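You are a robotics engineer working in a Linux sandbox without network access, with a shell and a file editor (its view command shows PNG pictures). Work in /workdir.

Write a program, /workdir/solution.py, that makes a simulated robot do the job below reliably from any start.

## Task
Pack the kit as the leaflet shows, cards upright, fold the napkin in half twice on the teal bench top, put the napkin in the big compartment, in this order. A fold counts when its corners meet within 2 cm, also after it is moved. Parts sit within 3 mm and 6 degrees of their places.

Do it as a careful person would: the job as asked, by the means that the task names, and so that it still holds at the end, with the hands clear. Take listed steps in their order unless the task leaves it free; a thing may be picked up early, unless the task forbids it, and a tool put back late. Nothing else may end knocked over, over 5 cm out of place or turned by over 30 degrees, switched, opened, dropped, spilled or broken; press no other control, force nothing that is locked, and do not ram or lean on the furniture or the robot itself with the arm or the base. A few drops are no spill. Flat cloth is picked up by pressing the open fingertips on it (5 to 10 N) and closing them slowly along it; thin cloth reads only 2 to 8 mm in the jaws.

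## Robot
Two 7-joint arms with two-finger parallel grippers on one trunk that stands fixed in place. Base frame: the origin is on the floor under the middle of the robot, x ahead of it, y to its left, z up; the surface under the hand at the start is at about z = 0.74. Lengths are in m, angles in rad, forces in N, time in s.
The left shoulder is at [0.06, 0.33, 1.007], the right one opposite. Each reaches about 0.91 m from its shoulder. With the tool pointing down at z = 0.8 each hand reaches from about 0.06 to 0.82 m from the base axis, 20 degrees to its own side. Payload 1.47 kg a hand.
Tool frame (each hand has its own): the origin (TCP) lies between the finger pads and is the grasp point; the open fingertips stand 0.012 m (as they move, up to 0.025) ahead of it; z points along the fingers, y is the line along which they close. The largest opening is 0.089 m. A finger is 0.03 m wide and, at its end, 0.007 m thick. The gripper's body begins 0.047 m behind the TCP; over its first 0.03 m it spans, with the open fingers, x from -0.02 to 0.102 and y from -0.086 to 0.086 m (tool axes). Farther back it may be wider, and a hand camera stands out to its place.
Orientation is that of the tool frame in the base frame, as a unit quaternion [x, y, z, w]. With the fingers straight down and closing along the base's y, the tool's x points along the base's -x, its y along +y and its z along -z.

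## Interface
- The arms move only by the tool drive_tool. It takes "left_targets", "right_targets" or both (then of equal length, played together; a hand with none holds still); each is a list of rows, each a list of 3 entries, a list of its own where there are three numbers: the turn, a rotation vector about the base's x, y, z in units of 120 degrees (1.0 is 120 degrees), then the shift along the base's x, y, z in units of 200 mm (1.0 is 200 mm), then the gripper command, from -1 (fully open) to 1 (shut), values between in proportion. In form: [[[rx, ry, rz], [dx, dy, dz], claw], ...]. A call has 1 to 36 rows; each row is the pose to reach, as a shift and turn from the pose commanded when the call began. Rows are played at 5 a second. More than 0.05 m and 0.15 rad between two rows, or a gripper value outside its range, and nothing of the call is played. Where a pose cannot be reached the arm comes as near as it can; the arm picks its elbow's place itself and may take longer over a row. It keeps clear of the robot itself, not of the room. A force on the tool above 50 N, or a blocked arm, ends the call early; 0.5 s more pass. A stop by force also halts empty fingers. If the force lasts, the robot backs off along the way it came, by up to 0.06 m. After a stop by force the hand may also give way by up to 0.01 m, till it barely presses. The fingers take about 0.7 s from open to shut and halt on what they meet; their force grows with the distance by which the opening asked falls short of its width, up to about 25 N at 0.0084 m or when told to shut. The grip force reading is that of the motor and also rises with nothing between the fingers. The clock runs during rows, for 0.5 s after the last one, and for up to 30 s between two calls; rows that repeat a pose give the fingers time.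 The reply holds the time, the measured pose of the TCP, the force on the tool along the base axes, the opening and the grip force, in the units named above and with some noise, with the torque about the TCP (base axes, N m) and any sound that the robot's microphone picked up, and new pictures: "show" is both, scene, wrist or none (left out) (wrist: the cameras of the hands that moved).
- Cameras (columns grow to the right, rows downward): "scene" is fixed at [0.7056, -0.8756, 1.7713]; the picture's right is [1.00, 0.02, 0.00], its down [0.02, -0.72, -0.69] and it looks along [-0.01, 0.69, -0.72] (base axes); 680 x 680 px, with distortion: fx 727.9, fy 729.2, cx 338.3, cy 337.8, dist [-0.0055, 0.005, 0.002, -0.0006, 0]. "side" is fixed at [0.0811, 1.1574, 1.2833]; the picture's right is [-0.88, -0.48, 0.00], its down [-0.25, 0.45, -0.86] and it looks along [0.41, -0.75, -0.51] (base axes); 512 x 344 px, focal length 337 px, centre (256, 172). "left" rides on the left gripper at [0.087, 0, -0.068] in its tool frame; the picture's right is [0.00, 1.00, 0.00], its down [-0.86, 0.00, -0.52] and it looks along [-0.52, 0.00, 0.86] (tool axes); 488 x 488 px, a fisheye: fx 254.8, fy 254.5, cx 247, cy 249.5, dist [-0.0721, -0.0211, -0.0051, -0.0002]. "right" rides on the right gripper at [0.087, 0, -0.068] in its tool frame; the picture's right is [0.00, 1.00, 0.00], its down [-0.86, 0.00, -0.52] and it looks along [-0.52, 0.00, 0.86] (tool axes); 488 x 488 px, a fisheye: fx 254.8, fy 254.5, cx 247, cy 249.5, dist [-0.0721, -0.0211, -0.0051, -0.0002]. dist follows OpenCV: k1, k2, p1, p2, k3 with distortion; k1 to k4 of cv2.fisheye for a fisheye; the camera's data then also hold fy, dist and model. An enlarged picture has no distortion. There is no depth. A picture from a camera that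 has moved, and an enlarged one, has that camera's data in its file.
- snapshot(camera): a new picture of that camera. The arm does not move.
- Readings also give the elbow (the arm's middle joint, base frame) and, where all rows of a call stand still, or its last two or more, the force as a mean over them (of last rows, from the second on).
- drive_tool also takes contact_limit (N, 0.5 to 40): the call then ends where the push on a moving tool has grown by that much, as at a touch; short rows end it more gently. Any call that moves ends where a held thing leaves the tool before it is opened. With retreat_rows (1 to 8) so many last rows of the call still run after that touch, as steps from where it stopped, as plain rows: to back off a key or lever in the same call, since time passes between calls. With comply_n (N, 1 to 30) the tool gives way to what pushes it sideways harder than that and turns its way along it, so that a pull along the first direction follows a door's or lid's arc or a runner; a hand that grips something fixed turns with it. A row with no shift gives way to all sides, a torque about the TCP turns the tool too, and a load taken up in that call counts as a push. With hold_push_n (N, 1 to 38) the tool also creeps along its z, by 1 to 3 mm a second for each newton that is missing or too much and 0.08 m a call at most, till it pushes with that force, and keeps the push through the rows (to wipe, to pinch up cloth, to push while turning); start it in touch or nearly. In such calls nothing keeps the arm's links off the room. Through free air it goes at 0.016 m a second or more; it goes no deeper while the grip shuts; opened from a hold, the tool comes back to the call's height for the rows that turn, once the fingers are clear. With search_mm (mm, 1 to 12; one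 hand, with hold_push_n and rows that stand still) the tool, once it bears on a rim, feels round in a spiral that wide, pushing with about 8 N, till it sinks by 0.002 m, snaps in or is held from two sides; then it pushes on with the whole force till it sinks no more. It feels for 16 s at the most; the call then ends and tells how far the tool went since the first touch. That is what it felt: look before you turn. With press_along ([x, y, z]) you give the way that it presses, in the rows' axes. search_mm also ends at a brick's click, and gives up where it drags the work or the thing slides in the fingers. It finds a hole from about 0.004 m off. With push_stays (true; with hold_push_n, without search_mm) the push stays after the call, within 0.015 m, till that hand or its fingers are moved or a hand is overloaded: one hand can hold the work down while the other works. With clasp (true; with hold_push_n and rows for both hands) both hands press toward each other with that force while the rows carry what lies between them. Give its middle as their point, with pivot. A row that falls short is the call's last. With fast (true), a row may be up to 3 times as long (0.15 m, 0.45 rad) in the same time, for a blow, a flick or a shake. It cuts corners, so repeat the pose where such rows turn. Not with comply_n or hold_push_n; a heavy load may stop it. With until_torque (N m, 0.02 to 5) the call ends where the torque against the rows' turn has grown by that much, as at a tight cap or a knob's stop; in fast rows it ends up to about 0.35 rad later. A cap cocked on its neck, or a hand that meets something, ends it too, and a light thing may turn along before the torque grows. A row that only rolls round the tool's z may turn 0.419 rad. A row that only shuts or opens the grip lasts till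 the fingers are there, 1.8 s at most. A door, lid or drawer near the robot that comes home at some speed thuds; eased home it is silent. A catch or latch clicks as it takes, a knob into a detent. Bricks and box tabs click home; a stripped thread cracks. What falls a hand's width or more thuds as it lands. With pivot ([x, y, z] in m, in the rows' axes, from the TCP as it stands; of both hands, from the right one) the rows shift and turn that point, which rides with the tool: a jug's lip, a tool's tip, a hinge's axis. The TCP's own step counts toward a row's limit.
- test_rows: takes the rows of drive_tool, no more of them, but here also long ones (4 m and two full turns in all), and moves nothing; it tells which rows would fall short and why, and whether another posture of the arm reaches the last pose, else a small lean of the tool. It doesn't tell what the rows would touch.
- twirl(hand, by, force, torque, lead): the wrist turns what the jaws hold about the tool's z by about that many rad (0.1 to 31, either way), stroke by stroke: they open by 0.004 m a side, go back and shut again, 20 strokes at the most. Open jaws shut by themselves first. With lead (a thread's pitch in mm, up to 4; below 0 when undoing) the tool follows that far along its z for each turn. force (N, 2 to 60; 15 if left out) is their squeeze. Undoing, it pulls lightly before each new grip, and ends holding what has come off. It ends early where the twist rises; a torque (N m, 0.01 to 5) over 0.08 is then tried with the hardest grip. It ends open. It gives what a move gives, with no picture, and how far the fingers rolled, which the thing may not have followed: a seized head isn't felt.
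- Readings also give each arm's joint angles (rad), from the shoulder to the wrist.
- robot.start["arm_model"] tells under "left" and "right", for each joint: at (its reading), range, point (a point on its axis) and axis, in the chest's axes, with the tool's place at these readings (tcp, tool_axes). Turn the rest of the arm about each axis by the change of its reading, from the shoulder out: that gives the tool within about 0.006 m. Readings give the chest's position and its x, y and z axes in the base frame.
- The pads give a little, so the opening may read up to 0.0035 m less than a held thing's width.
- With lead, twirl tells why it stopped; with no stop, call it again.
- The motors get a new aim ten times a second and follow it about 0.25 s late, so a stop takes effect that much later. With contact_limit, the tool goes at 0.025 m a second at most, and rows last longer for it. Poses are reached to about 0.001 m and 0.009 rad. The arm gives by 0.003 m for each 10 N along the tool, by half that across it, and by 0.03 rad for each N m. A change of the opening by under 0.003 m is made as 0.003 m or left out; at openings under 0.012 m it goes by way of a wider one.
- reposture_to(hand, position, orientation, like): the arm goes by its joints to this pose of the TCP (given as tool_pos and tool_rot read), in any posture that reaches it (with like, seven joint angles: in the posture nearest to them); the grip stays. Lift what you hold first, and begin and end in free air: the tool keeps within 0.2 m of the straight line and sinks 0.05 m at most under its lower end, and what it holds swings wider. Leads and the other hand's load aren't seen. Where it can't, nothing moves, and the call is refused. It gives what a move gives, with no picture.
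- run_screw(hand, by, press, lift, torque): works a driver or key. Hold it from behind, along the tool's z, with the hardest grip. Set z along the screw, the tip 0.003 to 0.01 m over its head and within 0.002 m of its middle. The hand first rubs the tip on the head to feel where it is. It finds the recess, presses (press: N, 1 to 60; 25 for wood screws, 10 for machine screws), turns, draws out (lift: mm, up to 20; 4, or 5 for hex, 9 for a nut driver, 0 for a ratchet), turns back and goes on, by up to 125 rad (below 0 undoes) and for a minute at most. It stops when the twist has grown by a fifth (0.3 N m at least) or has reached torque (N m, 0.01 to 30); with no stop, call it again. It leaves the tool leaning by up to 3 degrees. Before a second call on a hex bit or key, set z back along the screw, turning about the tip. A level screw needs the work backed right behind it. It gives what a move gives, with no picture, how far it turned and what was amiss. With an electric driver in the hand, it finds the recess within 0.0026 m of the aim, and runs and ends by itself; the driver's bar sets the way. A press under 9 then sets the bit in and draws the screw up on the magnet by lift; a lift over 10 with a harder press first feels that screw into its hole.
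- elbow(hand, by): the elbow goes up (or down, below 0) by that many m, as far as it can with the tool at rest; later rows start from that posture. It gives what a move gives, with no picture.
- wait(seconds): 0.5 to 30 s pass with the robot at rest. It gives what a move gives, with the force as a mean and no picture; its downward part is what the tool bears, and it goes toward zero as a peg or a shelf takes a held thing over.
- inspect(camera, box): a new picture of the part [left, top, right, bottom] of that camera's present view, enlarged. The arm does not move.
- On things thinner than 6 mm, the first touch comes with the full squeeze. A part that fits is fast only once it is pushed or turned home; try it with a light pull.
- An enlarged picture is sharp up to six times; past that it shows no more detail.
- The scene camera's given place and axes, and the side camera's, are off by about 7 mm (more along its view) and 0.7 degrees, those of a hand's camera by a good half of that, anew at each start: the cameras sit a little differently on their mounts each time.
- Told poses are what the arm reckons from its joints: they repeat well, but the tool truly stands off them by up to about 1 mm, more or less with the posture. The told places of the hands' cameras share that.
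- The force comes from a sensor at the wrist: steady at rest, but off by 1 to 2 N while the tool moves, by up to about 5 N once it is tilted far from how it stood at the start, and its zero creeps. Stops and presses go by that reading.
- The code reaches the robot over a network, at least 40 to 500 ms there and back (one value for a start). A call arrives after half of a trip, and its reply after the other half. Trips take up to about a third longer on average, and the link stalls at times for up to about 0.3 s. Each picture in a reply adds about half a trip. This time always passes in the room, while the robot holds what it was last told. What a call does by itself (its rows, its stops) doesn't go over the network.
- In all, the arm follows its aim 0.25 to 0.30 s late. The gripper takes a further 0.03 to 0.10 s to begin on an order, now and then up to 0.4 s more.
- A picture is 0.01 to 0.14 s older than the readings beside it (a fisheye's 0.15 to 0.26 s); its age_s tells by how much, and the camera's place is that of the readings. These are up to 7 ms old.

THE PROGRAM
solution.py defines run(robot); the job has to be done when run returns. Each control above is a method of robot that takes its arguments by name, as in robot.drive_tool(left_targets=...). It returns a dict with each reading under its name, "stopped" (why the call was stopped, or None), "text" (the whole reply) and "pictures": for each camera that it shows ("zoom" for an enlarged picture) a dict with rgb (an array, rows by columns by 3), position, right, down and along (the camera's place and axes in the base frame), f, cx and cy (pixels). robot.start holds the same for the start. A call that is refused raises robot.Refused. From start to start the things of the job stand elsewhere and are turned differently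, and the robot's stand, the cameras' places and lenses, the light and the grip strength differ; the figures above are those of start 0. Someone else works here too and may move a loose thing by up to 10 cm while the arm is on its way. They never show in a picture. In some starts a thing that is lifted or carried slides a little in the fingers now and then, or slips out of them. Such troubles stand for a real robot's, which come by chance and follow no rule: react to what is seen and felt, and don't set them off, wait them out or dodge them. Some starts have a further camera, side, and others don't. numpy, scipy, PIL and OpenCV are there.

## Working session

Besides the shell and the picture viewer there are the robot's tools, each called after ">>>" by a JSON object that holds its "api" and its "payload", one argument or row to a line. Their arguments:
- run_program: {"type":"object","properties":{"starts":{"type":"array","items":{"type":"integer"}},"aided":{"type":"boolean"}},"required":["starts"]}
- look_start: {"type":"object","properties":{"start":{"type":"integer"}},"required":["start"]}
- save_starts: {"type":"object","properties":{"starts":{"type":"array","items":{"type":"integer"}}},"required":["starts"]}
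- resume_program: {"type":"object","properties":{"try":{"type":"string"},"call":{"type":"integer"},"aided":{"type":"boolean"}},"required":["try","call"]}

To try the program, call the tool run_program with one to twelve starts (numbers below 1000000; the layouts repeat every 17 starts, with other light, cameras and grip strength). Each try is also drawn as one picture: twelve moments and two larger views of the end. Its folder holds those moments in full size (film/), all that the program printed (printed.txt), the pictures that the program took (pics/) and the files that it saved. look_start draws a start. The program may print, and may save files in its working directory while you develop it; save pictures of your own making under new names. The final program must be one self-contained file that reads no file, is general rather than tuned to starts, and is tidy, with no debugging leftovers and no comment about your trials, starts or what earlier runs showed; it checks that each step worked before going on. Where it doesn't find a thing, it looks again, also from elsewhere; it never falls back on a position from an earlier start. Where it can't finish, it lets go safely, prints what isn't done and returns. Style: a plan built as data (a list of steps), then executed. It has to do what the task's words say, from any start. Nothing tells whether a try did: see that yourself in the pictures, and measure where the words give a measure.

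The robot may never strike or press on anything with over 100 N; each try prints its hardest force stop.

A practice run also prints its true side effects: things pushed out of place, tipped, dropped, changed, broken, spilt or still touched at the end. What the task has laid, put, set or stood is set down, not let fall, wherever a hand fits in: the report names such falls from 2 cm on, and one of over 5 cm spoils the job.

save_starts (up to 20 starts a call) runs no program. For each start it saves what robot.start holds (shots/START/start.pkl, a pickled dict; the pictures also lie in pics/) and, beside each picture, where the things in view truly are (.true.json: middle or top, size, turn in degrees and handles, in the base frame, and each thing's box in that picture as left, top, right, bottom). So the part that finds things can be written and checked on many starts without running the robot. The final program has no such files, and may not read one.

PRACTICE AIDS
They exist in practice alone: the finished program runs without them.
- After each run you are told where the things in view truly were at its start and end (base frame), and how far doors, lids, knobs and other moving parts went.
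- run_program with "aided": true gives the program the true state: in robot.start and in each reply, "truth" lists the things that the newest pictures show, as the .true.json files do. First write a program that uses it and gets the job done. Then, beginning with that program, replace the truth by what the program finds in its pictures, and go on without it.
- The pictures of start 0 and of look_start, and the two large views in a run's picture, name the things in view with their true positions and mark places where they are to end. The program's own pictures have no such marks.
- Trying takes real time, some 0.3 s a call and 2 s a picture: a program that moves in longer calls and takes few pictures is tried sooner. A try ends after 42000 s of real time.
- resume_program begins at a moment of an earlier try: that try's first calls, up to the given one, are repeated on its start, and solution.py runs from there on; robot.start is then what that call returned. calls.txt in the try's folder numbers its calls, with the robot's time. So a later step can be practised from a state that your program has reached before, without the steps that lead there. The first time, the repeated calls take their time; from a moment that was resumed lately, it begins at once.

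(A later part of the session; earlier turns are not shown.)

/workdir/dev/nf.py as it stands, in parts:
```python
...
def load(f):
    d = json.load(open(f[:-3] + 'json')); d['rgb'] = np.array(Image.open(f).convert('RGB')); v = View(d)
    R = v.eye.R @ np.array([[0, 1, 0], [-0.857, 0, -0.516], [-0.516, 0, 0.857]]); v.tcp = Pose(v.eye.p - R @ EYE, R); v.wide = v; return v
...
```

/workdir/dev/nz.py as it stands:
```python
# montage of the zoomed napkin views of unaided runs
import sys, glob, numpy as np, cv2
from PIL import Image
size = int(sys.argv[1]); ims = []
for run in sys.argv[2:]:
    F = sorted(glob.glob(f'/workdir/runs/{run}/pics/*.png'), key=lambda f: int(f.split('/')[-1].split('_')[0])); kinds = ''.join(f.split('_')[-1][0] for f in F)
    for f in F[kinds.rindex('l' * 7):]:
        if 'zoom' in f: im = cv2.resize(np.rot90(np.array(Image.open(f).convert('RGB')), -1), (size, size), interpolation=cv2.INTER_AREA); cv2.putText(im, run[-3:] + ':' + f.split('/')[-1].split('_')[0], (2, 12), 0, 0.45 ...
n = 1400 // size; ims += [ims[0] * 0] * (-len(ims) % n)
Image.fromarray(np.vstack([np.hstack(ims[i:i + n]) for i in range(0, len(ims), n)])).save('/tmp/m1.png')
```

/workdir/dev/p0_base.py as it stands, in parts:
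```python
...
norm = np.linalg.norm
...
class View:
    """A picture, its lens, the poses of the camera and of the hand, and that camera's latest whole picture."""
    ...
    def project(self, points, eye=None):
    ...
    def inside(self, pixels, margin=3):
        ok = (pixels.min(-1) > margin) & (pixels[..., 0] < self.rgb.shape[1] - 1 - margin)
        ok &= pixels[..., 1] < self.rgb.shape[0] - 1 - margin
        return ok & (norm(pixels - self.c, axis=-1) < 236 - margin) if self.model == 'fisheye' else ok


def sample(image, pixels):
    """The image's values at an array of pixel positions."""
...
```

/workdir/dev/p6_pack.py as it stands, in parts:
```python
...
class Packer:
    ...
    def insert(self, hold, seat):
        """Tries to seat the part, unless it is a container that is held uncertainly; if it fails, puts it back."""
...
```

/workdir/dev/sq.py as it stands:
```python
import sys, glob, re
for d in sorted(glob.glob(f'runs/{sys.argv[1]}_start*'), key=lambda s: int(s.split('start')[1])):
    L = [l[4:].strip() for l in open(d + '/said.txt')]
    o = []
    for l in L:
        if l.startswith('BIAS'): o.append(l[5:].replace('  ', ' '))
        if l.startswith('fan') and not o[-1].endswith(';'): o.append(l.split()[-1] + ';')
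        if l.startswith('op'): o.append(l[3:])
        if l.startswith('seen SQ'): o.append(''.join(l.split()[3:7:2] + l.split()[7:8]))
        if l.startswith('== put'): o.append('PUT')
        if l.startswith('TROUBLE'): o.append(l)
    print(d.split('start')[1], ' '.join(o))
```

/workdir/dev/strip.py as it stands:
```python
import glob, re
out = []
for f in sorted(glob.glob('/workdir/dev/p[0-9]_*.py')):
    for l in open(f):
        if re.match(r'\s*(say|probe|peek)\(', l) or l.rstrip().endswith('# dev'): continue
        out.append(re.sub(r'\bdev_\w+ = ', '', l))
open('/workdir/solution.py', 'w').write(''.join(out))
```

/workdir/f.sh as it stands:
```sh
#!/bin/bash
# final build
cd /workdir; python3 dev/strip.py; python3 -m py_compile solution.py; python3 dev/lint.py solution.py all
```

```bash
cd /workdir; python3 dev/sq.py 121; cat dev/lint.py | head -40
```

```text
145 [10,13,9][-4,-7,-2]15 L18; pinch [4,7,3][2,-1,4]8 L8; PUT [-2,-2,-4][2,1,5]7 U7;
148 [8,4,4][-6,-4,0]10 U9; PUT [6,2,2][-3,3,6]10 U11;
149 [13,9,11][-7,-5,-3]15 U16; pinch [8,5,6][-5,-3,-1]9 U12; PUT [6,5,5][0,1,5]8 U11;
150 [14,16,13][-6,-16,-13]23 U21; pinch [3,4,2][1,-8,-6]10 U10; PUT [1,2,1][2,-8,-7]10 U6;
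151 [13,1,-2][-6,-11,-8]16 U19; pinch [7,-4,-8][0,-6,-3]16 U11; PUT [10,-5,-7][-4,-6,-4]17 U11;
153 [13,11,9][-7,-6,-2]15 U16; pinch [6,3,1][-1,1,5]8 U10; PUT [-3,-3,-5][2,4,8]9 U12;
154 [10,6,5][-2,0,3]10 U9; PUT [7,5,3][-2,0,4]7 U10;
155 [5,7,7][0,-5,-3]9 U10; PUT [10,22,22][-1,-10,-10]24 L24; pull [-1,8,7][4,-4,-4]12 L13;
import ast, builtins, sys, symtable, collections
src = open(sys.argv[1]).read(); tree = ast.parse(src)
top = symtable.symtable(src, 'x', 'exec'); known = {s.get_name() for s in top.get_symbols() if s.is_assigned() or s.is_imported() or s.is_namespace()} | set(dir(builtins))
def walk(t):
    for s in t.get_symbols():
        if s.is_global() and s.is_referenced() and s.get_name() not in known and not s.get_name().startswith('__'): print('undefined', s.get_name(), 'in', t.get_name())
    for c in t.get_children(): walk(c)
walk(top)
funcs, methods, props = {}, collections.defaultdict(list), set()
for n in tree.body:
    if isinstance(n, ast.FunctionDef): funcs[n.name] = [(n, 0)]
    if isinstance(n, ast.ClassDef):
        for m in n.body:
            if isinstance(m, ast.FunctionDef):
                if not any('property' in ast.unparse(d) for d in m.decorator_list): methods[m.name].append((m, 1))
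                else: props.add(m.name)
                if m.name == '__init__': funcs[n.name] = [(m, 1)]
def fits(call, f, skip):
    names = [a.arg for a in f.args.args][skip:]; need = names[:len(names) - len(f.args.defaults)]
    if any(isinstance(a, ast.Starred) for a in call.args) or any(k.arg is None for k in call.keywords): return True
    kw = [k.arg for k in call.keywords]
    if len(call.args) > len(names) and not f.args.vararg: return False
    if not f.args.kwarg and any(k not in names + [a.arg for a in f.args.kwonlyargs] for k in kw): return False
    return all(n in kw for n in need[len(call.args):])
attrs = {n.attr for n in ast.walk(tree) if isinstance(n, ast.Attribute) and isinstance(n.ctx, ast.Store)} | set(methods) | props
attrs |= {t.id for c in tree.body if isinstance(c, ast.ClassDef) for a in c.body if isinstance(a, ast.Assign) for t in ast.walk(a) if isinstance(t, ast.Name)}
for c in ast.walk(tree):
    if isinstance(c, ast.Attribute) and isinstance(c.value, ast.Name) and c.value.id in ('self', 'rig', 'hand', 'part', 'hold', 'view', 'packer', 'folder', 'take', 'put', 'pose', 'room') and c.attr not in attrs: print('attr?', c.lineno, c.attr)
    if isinstance(c, ast.Call):
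        cands = funcs.get(c.func.id) if isinstance(c.func, ast.Name) else methods.get(c.func.attr) if isinstance(c.func, ast.Attribute) and c.func.attr != '__init__' and ast.unparse(c.func.value) not in ('np', 'cv2', 'np.linalg') else None
        if cands and not any(fits(c, *f) for f in cands): print('arity', c.lineno, ast.unparse(c)[:80])
if len(sys.argv) > 2:
    used = collections.Counter([n.id for n in ast.walk(tree) if isinstance(n, ast.Name) and isinstance(n.ctx, ast.Load)] + [n.attr for n in ast.walk(tree) if isinstance(n, ast.Attribute) and isinstance(n.ctx, ast.Load)])
    print('unused:', [n for n in (known - set(dir(builtins))) | attrs if not used[n] and not n.startswith('__') and n != 'run'])
    for f in ast.walk(tree):
        if isinstance(f, ast.FunctionDef):
            st = {n.id for n in ast.walk(f) if isinstance(n, ast.Name) and isinstance(n.ctx, ast.Store)} | {a.arg for a in f.args.args}; ld = {n.id for n in ast.walk(f) if isinstance(n, ast.Name) and isinstance(n.ctx, ast.Load)}
            if st - ld - {'_', 'self'}: print('unused in', f.name, st - ld - {'_', 'self'})
    print('long lines:', [k + 1 for k, l in enumerate(src.split('\n')) if len(l) > 135])
```

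```bash
cd /workdir; sed -i "s/methods\[m.name\].append((m, 1))/methods[m.name].append((m, 0 if m.decorator_list else 1))/" dev/lint.py; ./f.sh; cp solution.py bak/final_122.py; wc -l solution.py; awk 'length>120' solution.py | wc -l
```

```text
unused: []
long lines: []
2211 solution.py
0
```

>>> {"api": "run_program", "payload": {
  "starts": [161,162,163,164,165,166,167,168]
}}

```text
start 161: the program ran to its end; ended at 945 s after 555 calls; force stops 0; side effects: none; picture: runs/122_start161/film.png
truly, at the start (base frame, m): gift box middle [0.64, -0.07, 0.758], turned -89.0 degrees; dill seed jar middle [0.586, -0.343, 0.773], turned -137.0 degrees; mustard seed jar middle [0.695, -0.336, 0.773], turned -77.0 degrees; chilli flake jar middle [0.517, -0.428, 0.773], turned 149.0 degrees; peppercorn jar middle [0.58, -0.509, 0.773], turned 19.0 degrees; garlic bulb middle [0.849, -0.426, 0.766], turned -35.0 degrees; salt pot middle [0.871, -0.324, 0.769], turned -84.0 degrees; vinegar bottle middle [0.4, -0.348, 0.793], turned -82.0 degrees; wooden tamper middle [0.448, -0.475, 0.785], turned 58.0 degrees; box divider middle [0.522, -0.263, 0.767], turned -5.0 degrees; gift card middle [0.691, -0.277, 0.773], turned -5.0 degrees; kit price ticket middle [0.741, -0.407, 0.769], turned -68.0 degrees; napkin middle [0.591, 0.266, 0.742], its own corners [[0.431, 0.414, 0.741], [0.444, 0.108, 0.741], [0.751, 0.115, 0.741], [0.738, 0.429, 0.741]], 93% lying open; teal bench top top [0.613, 0.04, 0.74], turned -90.0 degrees; big compartment top [0.584, -0.071, 0.746], turned -89.0 degrees; divider rack middle [0.577, -0.268, 0.748], turned -5.0 degrees
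truly, at the end (base frame, m): gift box middle [0.64, -0.07, 0.758], turned -89.0 degrees; dill seed jar middle [0.727, 0.012, 0.779], turned -117.0 degrees; mustard seed jar middle [0.728, -0.043, 0.779], turned -66.0 degrees; chilli flake jar middle [0.729, -0.095, 0.779], turned 179.0 degrees; peppercorn jar middle [0.729, -0.148, 0.779], turned 50.0 degrees; garlic bulb middle [0.782, 0.012, 0.772], turned -26.0 degrees; salt pot middle [0.782, -0.041, 0.775], turned -63.0 degrees; vinegar bottle middle [0.785, -0.094, 0.799], turned -11.0 degrees; wooden tamper middle [0.785, -0.147, 0.791], turned 89.0 degrees; box divider middle [0.694, -0.069, 0.769], turned 91.0 degrees; gift card middle [0.465, -0.037, 0.773], turned 91.0 degrees; kit price ticket middle [0.469, -0.131, 0.769], turned -89.0 degrees; napkin middle [0.578, -0.068, 0.751], its own corners [[0.51, 0.01, 0.747], [0.513, 0.013, 0.749], [0.508, 0.01, 0.749], [0.509, 0.009, 0.747]], 24% lying open; teal bench top top [0.613, 0.04, 0.74], turned -90.0 degrees; big compartment top [0.584, -0.071, 0.746], turned -89.0 degrees; cup tread middle [0.488, -0.86, 0.746], turned -90.0 degrees
The kit is packed, and the napkin lies folded in the big compartment.

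start 162: the program ran to its end; ended at 1798 s after 993 calls; force stops 0; side effects: none; picture: runs/122_start162/film.png
truly, at the start (base frame, m): gift box middle [0.628, -0.052, 0.758], turned -91.0 degrees; dill seed jar middle [0.62, -0.397, 0.773], turned 153.0 degrees; mustard seed jar middle [0.483, -0.329, 0.773], turned -65.0 degrees; chilli flake jar middle [0.695, -0.274, 0.773], turned 47.0 degrees; peppercorn jar middle [0.513, -0.44, 0.773], turned -20.0 degrees; garlic bulb middle [0.69, -0.454, 0.766], turned 136.0 degrees; salt pot middle [0.575, -0.311, 0.769], turned 104.0 degrees; vinegar bottle middle [0.815, -0.398, 0.793], turned 61.0 degrees; wooden tamper middle [0.672, -0.348, 0.785], turned 90.0 degrees; box divider middle [0.573, -0.215, 0.767], turned 0.0 degrees; gift card middle [0.743, -0.214, 0.773], turned 0.0 degrees; kit price ticket middle [0.861, -0.306, 0.769], turned -97.0 degrees; napkin middle [0.583, 0.301, 0.742], its own corners [[0.415, 0.439, 0.741], [0.446, 0.134, 0.741], [0.752, 0.159, 0.741], [0.72, 0.473, 0.741]], 92% lying open; teal bench top top [0.613, 0.09, 0.74], turned -90.0 degrees; big compartment top [0.572, -0.052, 0.746], turned -91.0 degrees; cup tread middle [0.488, -0.81, 0.746], turned -90.0 degrees
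truly, at the end (base frame, m): gift box middle [0.629, -0.052, 0.758], turned -91.0 degrees; dill seed jar middle [0.719, 0.028, 0.779], turned -167.0 degrees; mustard seed jar middle [0.719, -0.025, 0.779], turned -56.0 degrees; chilli flake jar middle [0.717, -0.078, 0.779], turned 61.0 degrees; peppercorn jar middle [0.718, -0.131, 0.779], turned 10.0 degrees; garlic bulb middle [0.772, 0.027, 0.772], turned -166.0 degrees; salt pot middle [0.773, -0.025, 0.775], turned 83.0 degrees; vinegar bottle middle [0.773, -0.08, 0.799], turned 90.0 degrees; wooden tamper middle [0.773, -0.131, 0.791], turned 119.0 degrees; box divider middle [0.684, -0.052, 0.769], turned 89.0 degrees; gift card middle [0.456, -0.014, 0.773], turned -90.0 degrees; kit price ticket middle [0.454, -0.107, 0.769], turned -91.0 degrees; napkin middle [0.568, -0.05, 0.752], its own corners [[0.5, 0.02, 0.747], [0.493, 0.022, 0.749], [0.499, 0.023, 0.748], [0.498, 0.018, 0.747]], 21% lying open; teal bench top top [0.613, 0.09, 0.74], turned -90.0 degrees; big compartment top [0.573, -0.051, 0.746], turned -91.0 degrees; cup tread middle [0.488, -0.81, 0.746], turned -90.0 degrees
Looking again: the gift card slipped out of the fingers.
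Looking again: the gift card slipped out of the fingers.
Looking again: the gift card slipped out of the fingers.
The kit is packed, and the napkin lies folded in the big compartment.

start 163: the program ran to its end; ended at 1091 s after 648 calls; force stops 0; side effects: none; picture: runs/122_start163/film.png
truly, at the start (base frame, m): gift box middle [0.581, -0.028, 0.758], turned -92.0 degrees; dill seed jar middle [0.396, -0.299, 0.773], turned -117.0 degrees; mustard seed jar middle [0.856, -0.261, 0.773], turned -14.0 degrees; chilli flake jar middle [0.62, -0.314, 0.773], turned -172.0 degrees; peppercorn jar middle [0.504, -0.462, 0.773], turned 13.0 degrees; garlic bulb middle [0.366, -0.386, 0.766], turned 112.0 degrees; salt pot middle [0.938, -0.289, 0.769], turned 136.0 degrees; vinegar bottle middle [0.519, -0.307, 0.793], turned 26.0 degrees; wooden tamper middle [0.593, -0.395, 0.785], turned 179.0 degrees; box divider middle [0.584, -0.208, 0.767], turned 2.0 degrees; gift card middle [0.754, -0.201, 0.773], turned 2.0 degrees; kit price ticket middle [0.703, -0.38, 0.769], turned -73.0 degrees; napkin middle [0.604, 0.291, 0.742], its own corners [[0.468, 0.461, 0.741], [0.435, 0.157, 0.741], [0.739, 0.117, 0.741], [0.774, 0.43, 0.741]], 92% lying open; teal bench top top [0.613, 0.09, 0.74], turned -90.0 degrees; big compartment top [0.526, -0.025, 0.746], turned -92.0 degrees; divider rack middle [0.639, -0.206, 0.748], turned 2.0 degrees
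truly, at the end (base frame, m): gift box middle [0.583, -0.028, 0.758], turned -92.0 degrees; dill seed jar middle [0.674, 0.048, 0.779], turned -80.0 degrees; mustard seed jar middle [0.672, -0.004, 0.779], turned 4.0 degrees; chilli flake jar middle [0.67, -0.057, 0.779], turned -144.0 degrees; peppercorn jar middle [0.668, -0.11, 0.779], turned 51.0 degrees; garlic bulb middle [0.731, 0.045, 0.772], turned 176.0 degrees; salt pot middle [0.729, -0.006, 0.775], turned 114.0 degrees; vinegar bottle middle [0.726, -0.061, 0.799], turned 44.0 degrees; wooden tamper middle [0.723, -0.112, 0.791], turned -143.0 degrees; box divider middle [0.638, -0.029, 0.769], turned 88.0 degrees; gift card middle [0.413, 0.016, 0.773], turned 88.0 degrees; kit price ticket middle [0.406, -0.078, 0.769], turned -92.0 degrees; napkin middle [0.505, -0.02, 0.752], its own corners [[0.443, 0.056, 0.747], [0.441, 0.062, 0.749], [0.449, 0.07, 0.747], [0.441, 0.055, 0.747]], 23% lying open; teal bench top top [0.613, 0.09, 0.74], turned -90.0 degrees; big compartment top [0.527, -0.025, 0.746], turned -92.0 degrees; cup tread middle [0.488, -0.81, 0.746], turned -90.0 degrees
The kit is packed, and the napkin lies folded in the big compartment.

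start 164: the program ran to its end; ended at 863 s after 543 calls; force stops 0; side effects: none; picture: runs/122_start164/film.png
truly, at the start (base frame, m): gift box middle [0.576, -0.142, 0.758], turned -85.0 degrees; dill seed jar middle [0.677, -0.525, 0.773], turned -157.0 degrees; mustard seed jar middle [0.644, -0.418, 0.773], turned -173.0 degrees; chilli flake jar middle [0.866, -0.337, 0.773], turned 50.0 degrees; peppercorn jar middle [0.528, -0.514, 0.773], turned -112.0 degrees; garlic bulb middle [0.704, -0.415, 0.766], turned -147.0 degrees; salt pot middle [0.507, -0.441, 0.769], turned 86.0 degrees; vinegar bottle middle [0.365, -0.49, 0.793], turned 17.0 degrees; wooden tamper middle [0.354, -0.382, 0.785], turned -50.0 degrees; box divider middle [0.55, -0.344, 0.767], turned -1.0 degrees; gift card middle [0.72, -0.345, 0.773], turned -1.0 degrees; kit price ticket middle [0.855, -0.428, 0.769], turned -71.0 degrees; napkin middle [0.594, 0.24, 0.742], its own corners [[0.439, 0.393, 0.741], [0.442, 0.087, 0.741], [0.749, 0.084, 0.741], [0.745, 0.399, 0.741]], 92% lying open; teal bench top top [0.613, -0.01, 0.74], turned -90.0 degrees; big compartment top [0.52, -0.147, 0.746], turned -85.0 degrees; divider rack middle [0.605, -0.345, 0.748], turned -1.0 degrees
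truly, at the end (base frame, m): gift box middle [0.576, -0.142, 0.758], turned -85.0 degrees; dill seed jar middle [0.657, -0.054, 0.779], turned -112.0 degrees; mustard seed jar middle [0.661, -0.108, 0.779], turned -138.0 degrees; chilli flake jar middle [0.666, -0.16, 0.779], turned 107.0 degrees; peppercorn jar middle [0.672, -0.213, 0.779], turned -77.0 degrees; garlic bulb middle [0.712, -0.05, 0.772], turned -175.0 degrees; salt pot middle [0.717, -0.103, 0.775], turned 122.0 degrees; vinegar bottle middle [0.722, -0.155, 0.799], turned 62.0 degrees; wooden tamper middle [0.727, -0.208, 0.791], turned 6.0 degrees; box divider middle [0.631, -0.136, 0.769], turned 95.0 degrees; gift card middle [0.4, -0.122, 0.773], turned 95.0 degrees; kit price ticket middle [0.408, -0.215, 0.769], turned -85.0 degrees; napkin middle [0.507, -0.145, 0.751], its own corners [[0.423, -0.081, 0.747], [0.429, -0.083, 0.75], [0.421, -0.086, 0.749], [0.421, -0.085, 0.747]], 23% lying open; teal bench top top [0.613, -0.01, 0.74], turned -90.0 degrees; big compartment top [0.52, -0.147, 0.746], turned -85.0 degrees; cup tread middle [0.488, -0.91, 0.746], turned -90.0 degrees
The kit is packed, and the napkin lies folded in the big compartment.

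start 165: the program ran to its end; ended at 1229 s after 791 calls; force stops 0; side effects: none; picture: runs/122_start165/film.png
truly, at the start (base frame, m): gift box middle [0.631, -0.054, 0.758], turned -89.0 degrees; dill seed jar middle [0.807, -0.435, 0.773], turned -137.0 degrees; mustard seed jar middle [0.908, -0.223, 0.773], turned 74.0 degrees; chilli flake jar middle [0.334, -0.267, 0.773], turned 25.0 degrees; peppercorn jar middle [0.466, -0.315, 0.773], turned -101.0 degrees; garlic bulb middle [0.705, -0.31, 0.766], turned 104.0 degrees; salt pot middle [0.536, -0.286, 0.769], turned 152.0 degrees; vinegar bottle middle [0.376, -0.092, 0.793], turned -84.0 degrees; wooden tamper middle [0.669, -0.374, 0.785], turned 114.0 degrees; box divider middle [0.573, -0.215, 0.767], turned 0.0 degrees; gift card middle [0.743, -0.214, 0.773], turned 0.0 degrees; kit price ticket middle [0.845, -0.301, 0.769], turned -64.0 degrees; napkin middle [0.639, 0.336, 0.742], its own corners [[0.456, 0.455, 0.741], [0.521, 0.155, 0.741], [0.823, 0.214, 0.741], [0.756, 0.522, 0.741]], 92% lying open; teal bench top top [0.613, 0.09, 0.74], turned -90.0 degrees; big compartment top [0.575, -0.054, 0.746], turned -89.0 degrees; cup tread middle [0.488, -0.81, 0.746], turned -90.0 degrees
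truly, at the end (base frame, m): gift box middle [0.631, -0.054, 0.758], turned -89.0 degrees; dill seed jar middle [0.719, 0.027, 0.779], turned -96.0 degrees; mustard seed jar middle [0.719, -0.026, 0.779], turned 35.0 degrees; chilli flake jar middle [0.721, -0.08, 0.779], turned 48.0 degrees; peppercorn jar middle [0.721, -0.133, 0.779], turned -91.0 degrees; garlic bulb middle [0.774, 0.027, 0.772], turned 123.0 degrees; salt pot middle [0.775, -0.026, 0.775], turned -176.0 degrees; vinegar bottle middle [0.776, -0.078, 0.799], turned -24.0 degrees; wooden tamper middle [0.776, -0.132, 0.791], turned 144.0 degrees; box divider middle [0.687, -0.052, 0.769], turned 91.0 degrees; gift card middle [0.457, -0.02, 0.773], turned 91.0 degrees; kit price ticket middle [0.461, -0.114, 0.769], turned -89.0 degrees; napkin middle [0.564, -0.053, 0.751], its own corners [[0.488, 0.016, 0.747], [0.483, 0.015, 0.748], [0.498, 0.026, 0.748], [0.487, 0.013, 0.747]], 23% lying open; teal bench top top [0.613, 0.09, 0.74], turned -90.0 degrees; big compartment top [0.575, -0.054, 0.746], turned -89.0 degrees; cup tread middle [0.488, -0.81, 0.746], turned -90.0 degrees
Looking again: the salt pot slipped out of the fingers.
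The kit is packed, and the napkin lies folded in the big compartment.

start 166: the program ran to its end; ended at 885 s after 579 calls; force stops 0; side effects: none; picture: runs/122_start166/film.png
truly, at the start (base frame, m): gift box middle [0.539, -0.045, 0.758], turned -94.0 degrees; dill seed jar middle [0.846, -0.418, 0.773], turned -64.0 degrees; mustard seed jar middle [0.859, -0.278, 0.773], turned 66.0 degrees; chilli flake jar middle [0.42, -0.447, 0.773], turned 81.0 degrees; peppercorn jar middle [0.653, -0.426, 0.773], turned 119.0 degrees; garlic bulb middle [0.432, -0.336, 0.766], turned 50.0 degrees; salt pot middle [0.341, -0.279, 0.769], turned -44.0 degrees; vinegar bottle middle [0.591, -0.415, 0.793], turned -179.0 degrees; wooden tamper middle [0.747, -0.411, 0.785], turned 158.0 degrees; box divider middle [0.546, -0.238, 0.767], turned 6.0 degrees; gift card middle [0.715, -0.22, 0.773], turned 6.0 degrees; kit price ticket middle [0.669, -0.351, 0.769], turned -52.0 degrees; napkin middle [0.547, 0.282, 0.742], its own corners [[0.361, 0.395, 0.741], [0.434, 0.098, 0.741], [0.734, 0.166, 0.741], [0.658, 0.471, 0.741]], 92% lying open; teal bench top top [0.613, 0.09, 0.74], turned -90.0 degrees; big compartment top [0.483, -0.041, 0.746], turned -94.0 degrees; divider rack middle [0.6, -0.232, 0.748], turned 6.0 degrees
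truly, at the end (base frame, m): gift box middle [0.54, -0.044, 0.758], turned -94.0 degrees; dill seed jar middle [0.634, 0.029, 0.779], turned -38.0 degrees; mustard seed jar middle [0.631, -0.023, 0.779], turned 72.0 degrees; chilli flake jar middle [0.628, -0.076, 0.779], turned 127.0 degrees; peppercorn jar middle [0.624, -0.129, 0.779], turned 145.0 degrees; garlic bulb middle [0.689, 0.026, 0.772], turned 103.0 degrees; salt pot middle [0.686, -0.028, 0.775], turned -8.0 degrees; vinegar bottle middle [0.682, -0.081, 0.799], turned -143.0 degrees; wooden tamper middle [0.679, -0.132, 0.791], turned -166.0 degrees; box divider middle [0.596, -0.048, 0.769], turned 86.0 degrees; gift card middle [0.37, 0.002, 0.773], turned 86.0 degrees; kit price ticket middle [0.364, -0.092, 0.769], turned -94.0 degrees; napkin middle [0.469, -0.036, 0.75], its own corners [[0.402, 0.045, 0.747], [0.409, 0.045, 0.749], [0.401, 0.043, 0.749], [0.4, 0.044, 0.747]], 24% lying open; teal bench top top [0.613, 0.09, 0.74], turned -90.0 degrees; big compartment top [0.485, -0.041, 0.746], turned -94.0 degrees; cup tread middle [0.488, -0.81, 0.746], turned -90.0 degrees
The kit is packed, and the napkin lies folded in the big compartment.

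start 167: the program ran to its end; ended at 965 s after 602 calls; force stops 0; side effects: none; picture: runs/122_start167/film.png
truly, at the start (base frame, m): gift box middle [0.596, -0.058, 0.758], turned -92.0 degrees; dill seed jar middle [0.568, -0.393, 0.773], turned 87.0 degrees; mustard seed jar middle [0.349, -0.262, 0.773], turned 153.0 degrees; chilli flake jar middle [0.718, -0.356, 0.773], turned -125.0 degrees; peppercorn jar middle [0.459, -0.272, 0.773], turned 100.0 degrees; garlic bulb middle [0.634, -0.376, 0.766], turned -5.0 degrees; salt pot middle [0.63, -0.299, 0.769], turned -148.0 degrees; vinegar bottle middle [0.804, -0.395, 0.793], turned -172.0 degrees; wooden tamper middle [0.383, -0.347, 0.785], turned -41.0 degrees; box divider middle [0.573, -0.215, 0.767], turned 0.0 degrees; gift card middle [0.743, -0.214, 0.773], turned 0.0 degrees; kit price ticket middle [0.859, -0.208, 0.769], turned -95.0 degrees; napkin middle [0.635, 0.311, 0.742], its own corners [[0.459, 0.44, 0.741], [0.507, 0.137, 0.741], [0.812, 0.179, 0.741], [0.762, 0.49, 0.741]], 93% lying open; teal bench top top [0.613, 0.09, 0.74], turned -90.0 degrees; big compartment top [0.54, -0.056, 0.746], turned -92.0 degrees; divider rack middle [0.628, -0.215, 0.748], turned 0.0 degrees
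truly, at the end (base frame, m): gift box middle [0.597, -0.058, 0.758], turned -92.0 degrees; dill seed jar middle [0.688, 0.02, 0.779], turned 144.0 degrees; mustard seed jar middle [0.686, -0.035, 0.779], turned 140.0 degrees; chilli flake jar middle [0.685, -0.087, 0.779], turned -107.0 degrees; peppercorn jar middle [0.682, -0.141, 0.779], turned 108.0 degrees; garlic bulb middle [0.743, 0.016, 0.772], turned -44.0 degrees; salt pot middle [0.742, -0.036, 0.775], turned -132.0 degrees; vinegar bottle middle [0.74, -0.091, 0.799], turned -144.0 degrees; wooden tamper middle [0.738, -0.142, 0.791], turned -4.0 degrees; box divider middle [0.652, -0.06, 0.769], turned 88.0 degrees; gift card middle [0.425, -0.015, 0.773], turned 88.0 degrees; kit price ticket middle [0.422, -0.109, 0.769], turned -92.0 degrees; napkin middle [0.547, -0.052, 0.75], its own corners [[0.473, 0.026, 0.747], [0.478, 0.018, 0.75], [0.47, 0.012, 0.749], [0.472, 0.025, 0.747]], 24% lying open; teal bench top top [0.613, 0.09, 0.74], turned -90.0 degrees; big compartment top [0.541, -0.056, 0.746], turned -92.0 degrees; cup tread middle [0.488, -0.81, 0.746], turned -90.0 degrees
The kit is packed, and the napkin lies folded in the big compartment.

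start 168: the program ran to its end; ended at 1050 s after 651 calls; force stops 0; side effects: none; picture: runs/122_start168/film.png
truly, at the start (base frame, m): gift box middle [0.616, -0.059, 0.758], turned -90.0 degrees; dill seed jar middle [0.904, -0.138, 0.773], turned -79.0 degrees; mustard seed jar middle [0.374, -0.208, 0.773], turned -154.0 degrees; chilli flake jar middle [0.464, -0.326, 0.773], turned -51.0 degrees; peppercorn jar middle [0.669, -0.356, 0.773], turned 107.0 degrees; garlic bulb middle [0.55, -0.31, 0.766], turned -27.0 degrees; salt pot middle [0.635, -0.285, 0.769], turned 35.0 degrees; vinegar bottle middle [0.533, -0.427, 0.793], turned -173.0 degrees; wooden tamper middle [0.32, -0.292, 0.785], turned 84.0 degrees; box divider middle [0.544, -0.213, 0.767], turned -1.0 degrees; gift card middle [0.714, -0.215, 0.773], turned -1.0 degrees; kit price ticket middle [0.731, -0.381, 0.769], turned -96.0 degrees; napkin middle [0.559, 0.305, 0.742], its own corners [[0.377, 0.425, 0.741], [0.44, 0.125, 0.741], [0.742, 0.182, 0.741], [0.677, 0.49, 0.741]], 93% lying open; teal bench top top [0.613, 0.09, 0.74], turned -90.0 degrees; big compartment top [0.56, -0.058, 0.746], turned -90.0 degrees; divider rack middle [0.599, -0.213, 0.748], turned -1.0 degrees
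truly, at the end (base frame, m): gift box middle [0.616, -0.058, 0.758], turned -91.0 degrees; dill seed jar middle [0.705, 0.021, 0.779], turned -100.0 degrees; mustard seed jar middle [0.705, -0.033, 0.779], turned -85.0 degrees; chilli flake jar middle [0.704, -0.085, 0.779], turned -42.0 degrees; peppercorn jar middle [0.704, -0.138, 0.779], turned 127.0 degrees; garlic bulb middle [0.76, 0.02, 0.772], turned -23.0 degrees; salt pot middle [0.759, -0.032, 0.775], turned 55.0 degrees; vinegar bottle middle [0.759, -0.085, 0.799], turned -148.0 degrees; wooden tamper middle [0.759, -0.139, 0.791], turned 113.0 degrees; box divider middle [0.671, -0.057, 0.769], turned 89.0 degrees; gift card middle [0.443, -0.02, 0.773], turned 89.0 degrees; kit price ticket middle [0.441, -0.113, 0.769], turned -91.0 degrees; napkin middle [0.539, -0.053, 0.752], its own corners [[0.478, 0.027, 0.747], [0.47, 0.03, 0.749], [0.477, 0.035, 0.748], [0.476, 0.023, 0.747]], 24% lying open; teal bench top top [0.613, 0.09, 0.74], turned -90.0 degrees; big compartment top [0.56, -0.057, 0.746], turned -91.0 degrees; cup tread middle [0.488, -0.81, 0.746], turned -90.0 degrees
The kit is packed, and the napkin lies folded in the big compartment.
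```

```bash
cd /workdir; python3 dev/nz.py 230 122_start163 122_start165 122_start168
```

```text
(no output)
```

View /tmp/m1.png

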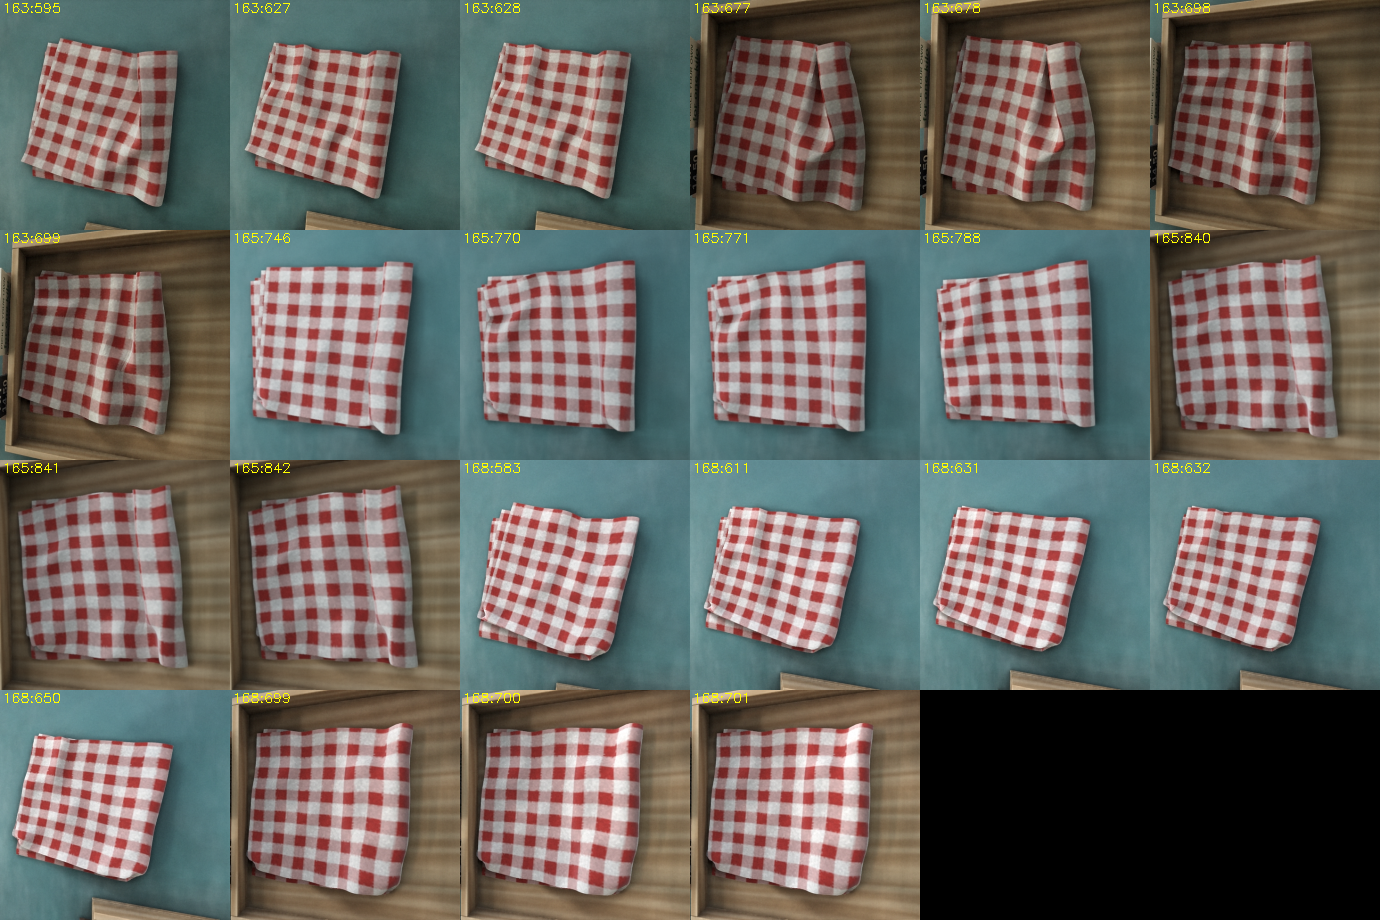

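View /workdir/runs/122_start162/film.png

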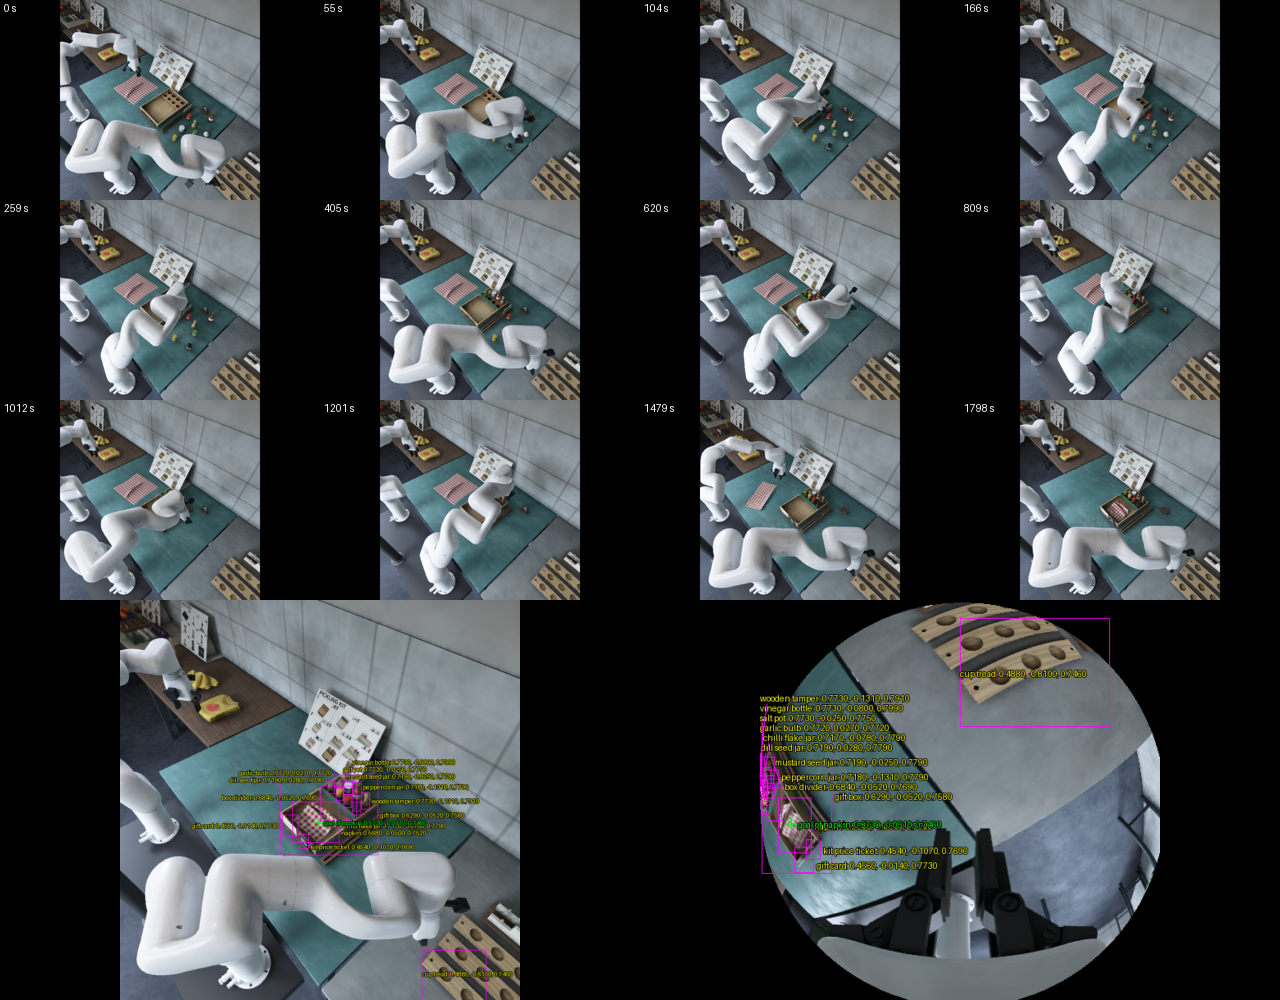

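```bash
cd /workdir; grep -n -i "both faces\|either face\|upside\|print" dev/p[3-6]_*.py | cut -c1-200 | head -12; cat > /tmp/cv.py <<'E'
import sys, glob, json, numpy as np, cv2
from PIL import Image
sys.path.insert(0,'/workdir'); import solution as S
rows=[]
for run,c in (('122_start162',[0.456,-0.014,0.773]),('122_start168',[0.443,-0.02,0.773])):
    F=sorted(glob.glob(f'/workdir/runs/{run}/pics/*.png'),key=lambda f:int(f.split('/')[-1].split('_')[0])); c=np.array(c); out=[]
    for f in F:
        d=json.load(open(f[:-3]+'json')); im=Image.open(f); d['rgb']=np.zeros((im.size[1],im.size[0],3),np.uint8); v=S.View(d)
        px=v.project(c+np.array([[0,.04,.02],[0,-.04,.02]])); r=v.eye.p-c
        if v.inside(px,3).all() and (c-v.eye.p)@v.eye.R[:,2]>0 and abs(r[0])/np.linalg.norm(r)>.3 and v.f[0]/np.linalg.norm(r)>1300: out.append((f,v))
    row=[]
    for f,v in out[-3:]:
        y,z=np.meshgrid(np.arange(.06,-.06,-.0004),np.arange(.035,-.035,-.0004)); im=S.sample(np.array(Image.open(f).convert('RGB')),v.project(c+np.dstack([0*y,y,z]))).astype(np.uint8).copy()
        cv2.putText(im,run[-3:]+':'+f.split('/')[-1][:8]+' %.2f'%(v.eye.p-c)[0],(2,12),0,.45,(255,255,0),1); row.append(im)
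    rows.append(np.hstack(row+[row[0]*0]*(3-len(row))))
Image.fromarray(np.vstack(rows)).save('/tmp/m2.png')
E
python3 /tmp/cv.py
```

```text
dev/p6_pack.py:477:            print(f'Looking again: {slipped}.')
```

View /tmp/m2.png

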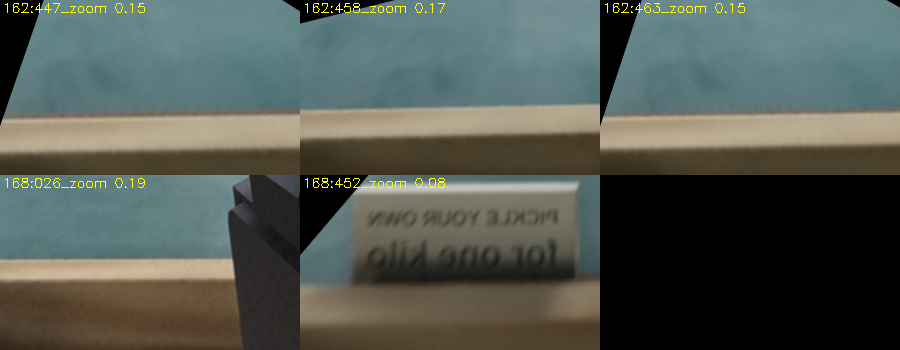

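```bash
cd /workdir; sed -i 's/>.3 and v.f\[0\]\/np.linalg.norm(r)>1300/>.25 and v.f[0]\/np.linalg.norm(r)>600/' /tmp/cv.py; python3 /tmp/cv.py; grep -n -i "upright\b.*card\|card.*upright\|heading\b.*text\|lettering\|right way\|reads" dev/p[3-6]_*.py | cut -c1-180 | head
```

```text
dev/p4_parts.py:272:    """The pose made upright, or a card's flat, and set on the ground, if it nearly is so."""
dev/p6_pack.py:349:        """Nudges a card that leans in its slot upright, between fingers that do not quite grip it."""
```

View /tmp/m2.png

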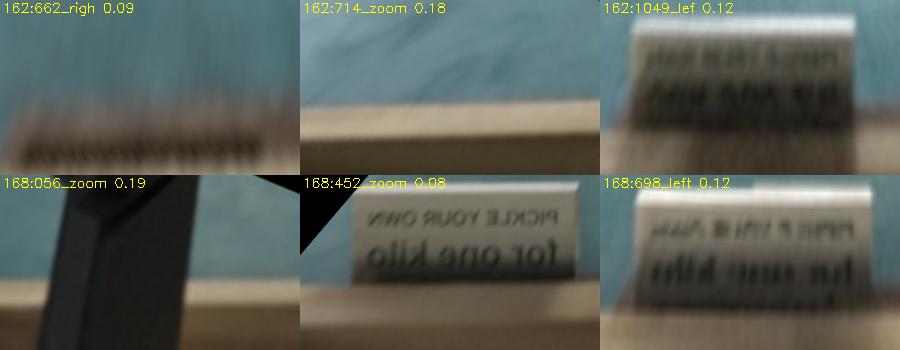

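```bash
cd /workdir; cmp solution.py bak/final_122.py && echo same; grep -n -i -E "\bdev\b|dev_|debug|truth|trial|earlier|\bsay\(|peek|probe|open\(|pickle|TODO|start [0-9]" solution.py | head; head -22 solution.py; grep -n "print(" solution.py | cut -c1-160
```

```text
same
"""Packs the pickling kit as its leaflet shows, folds the napkin twice and lays it in the big compartment.

Everything is found with the hand cameras, which are first calibrated on the box. make_plan lists the steps.
"""
from functools import cached_property, lru_cache
from itertools import product

import cv2
import numpy as np
from scipy.spatial import cKDTree
from scipy.spatial.transform import Rotation

HANDS = ('left', 'right')
BENCH = 0.74
MM = 0.001
UP = np.array([0.0, 0.0, 1.0])
EYE = np.array([0.087, 0.0, -0.068])      # the hand camera in the tool frame
GAZE = np.array([-0.516, 0.0, 0.857])     # its line of sight
OPEN = 0.0887
CRUISE = BENCH + 0.2                      # the TCP's least height on its way
rad = np.radians
norm = np.linalg.norm
1672:            print(f'Looking again: {slipped}.')
2208:            print(f'Stopped: {trouble}. Not done: ' + '; '.join(name for name, _, _ in plan[number:-1]) + '.')
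2211:    print('The kit is packed, and the napkin lies folded in the big compartment.')
```

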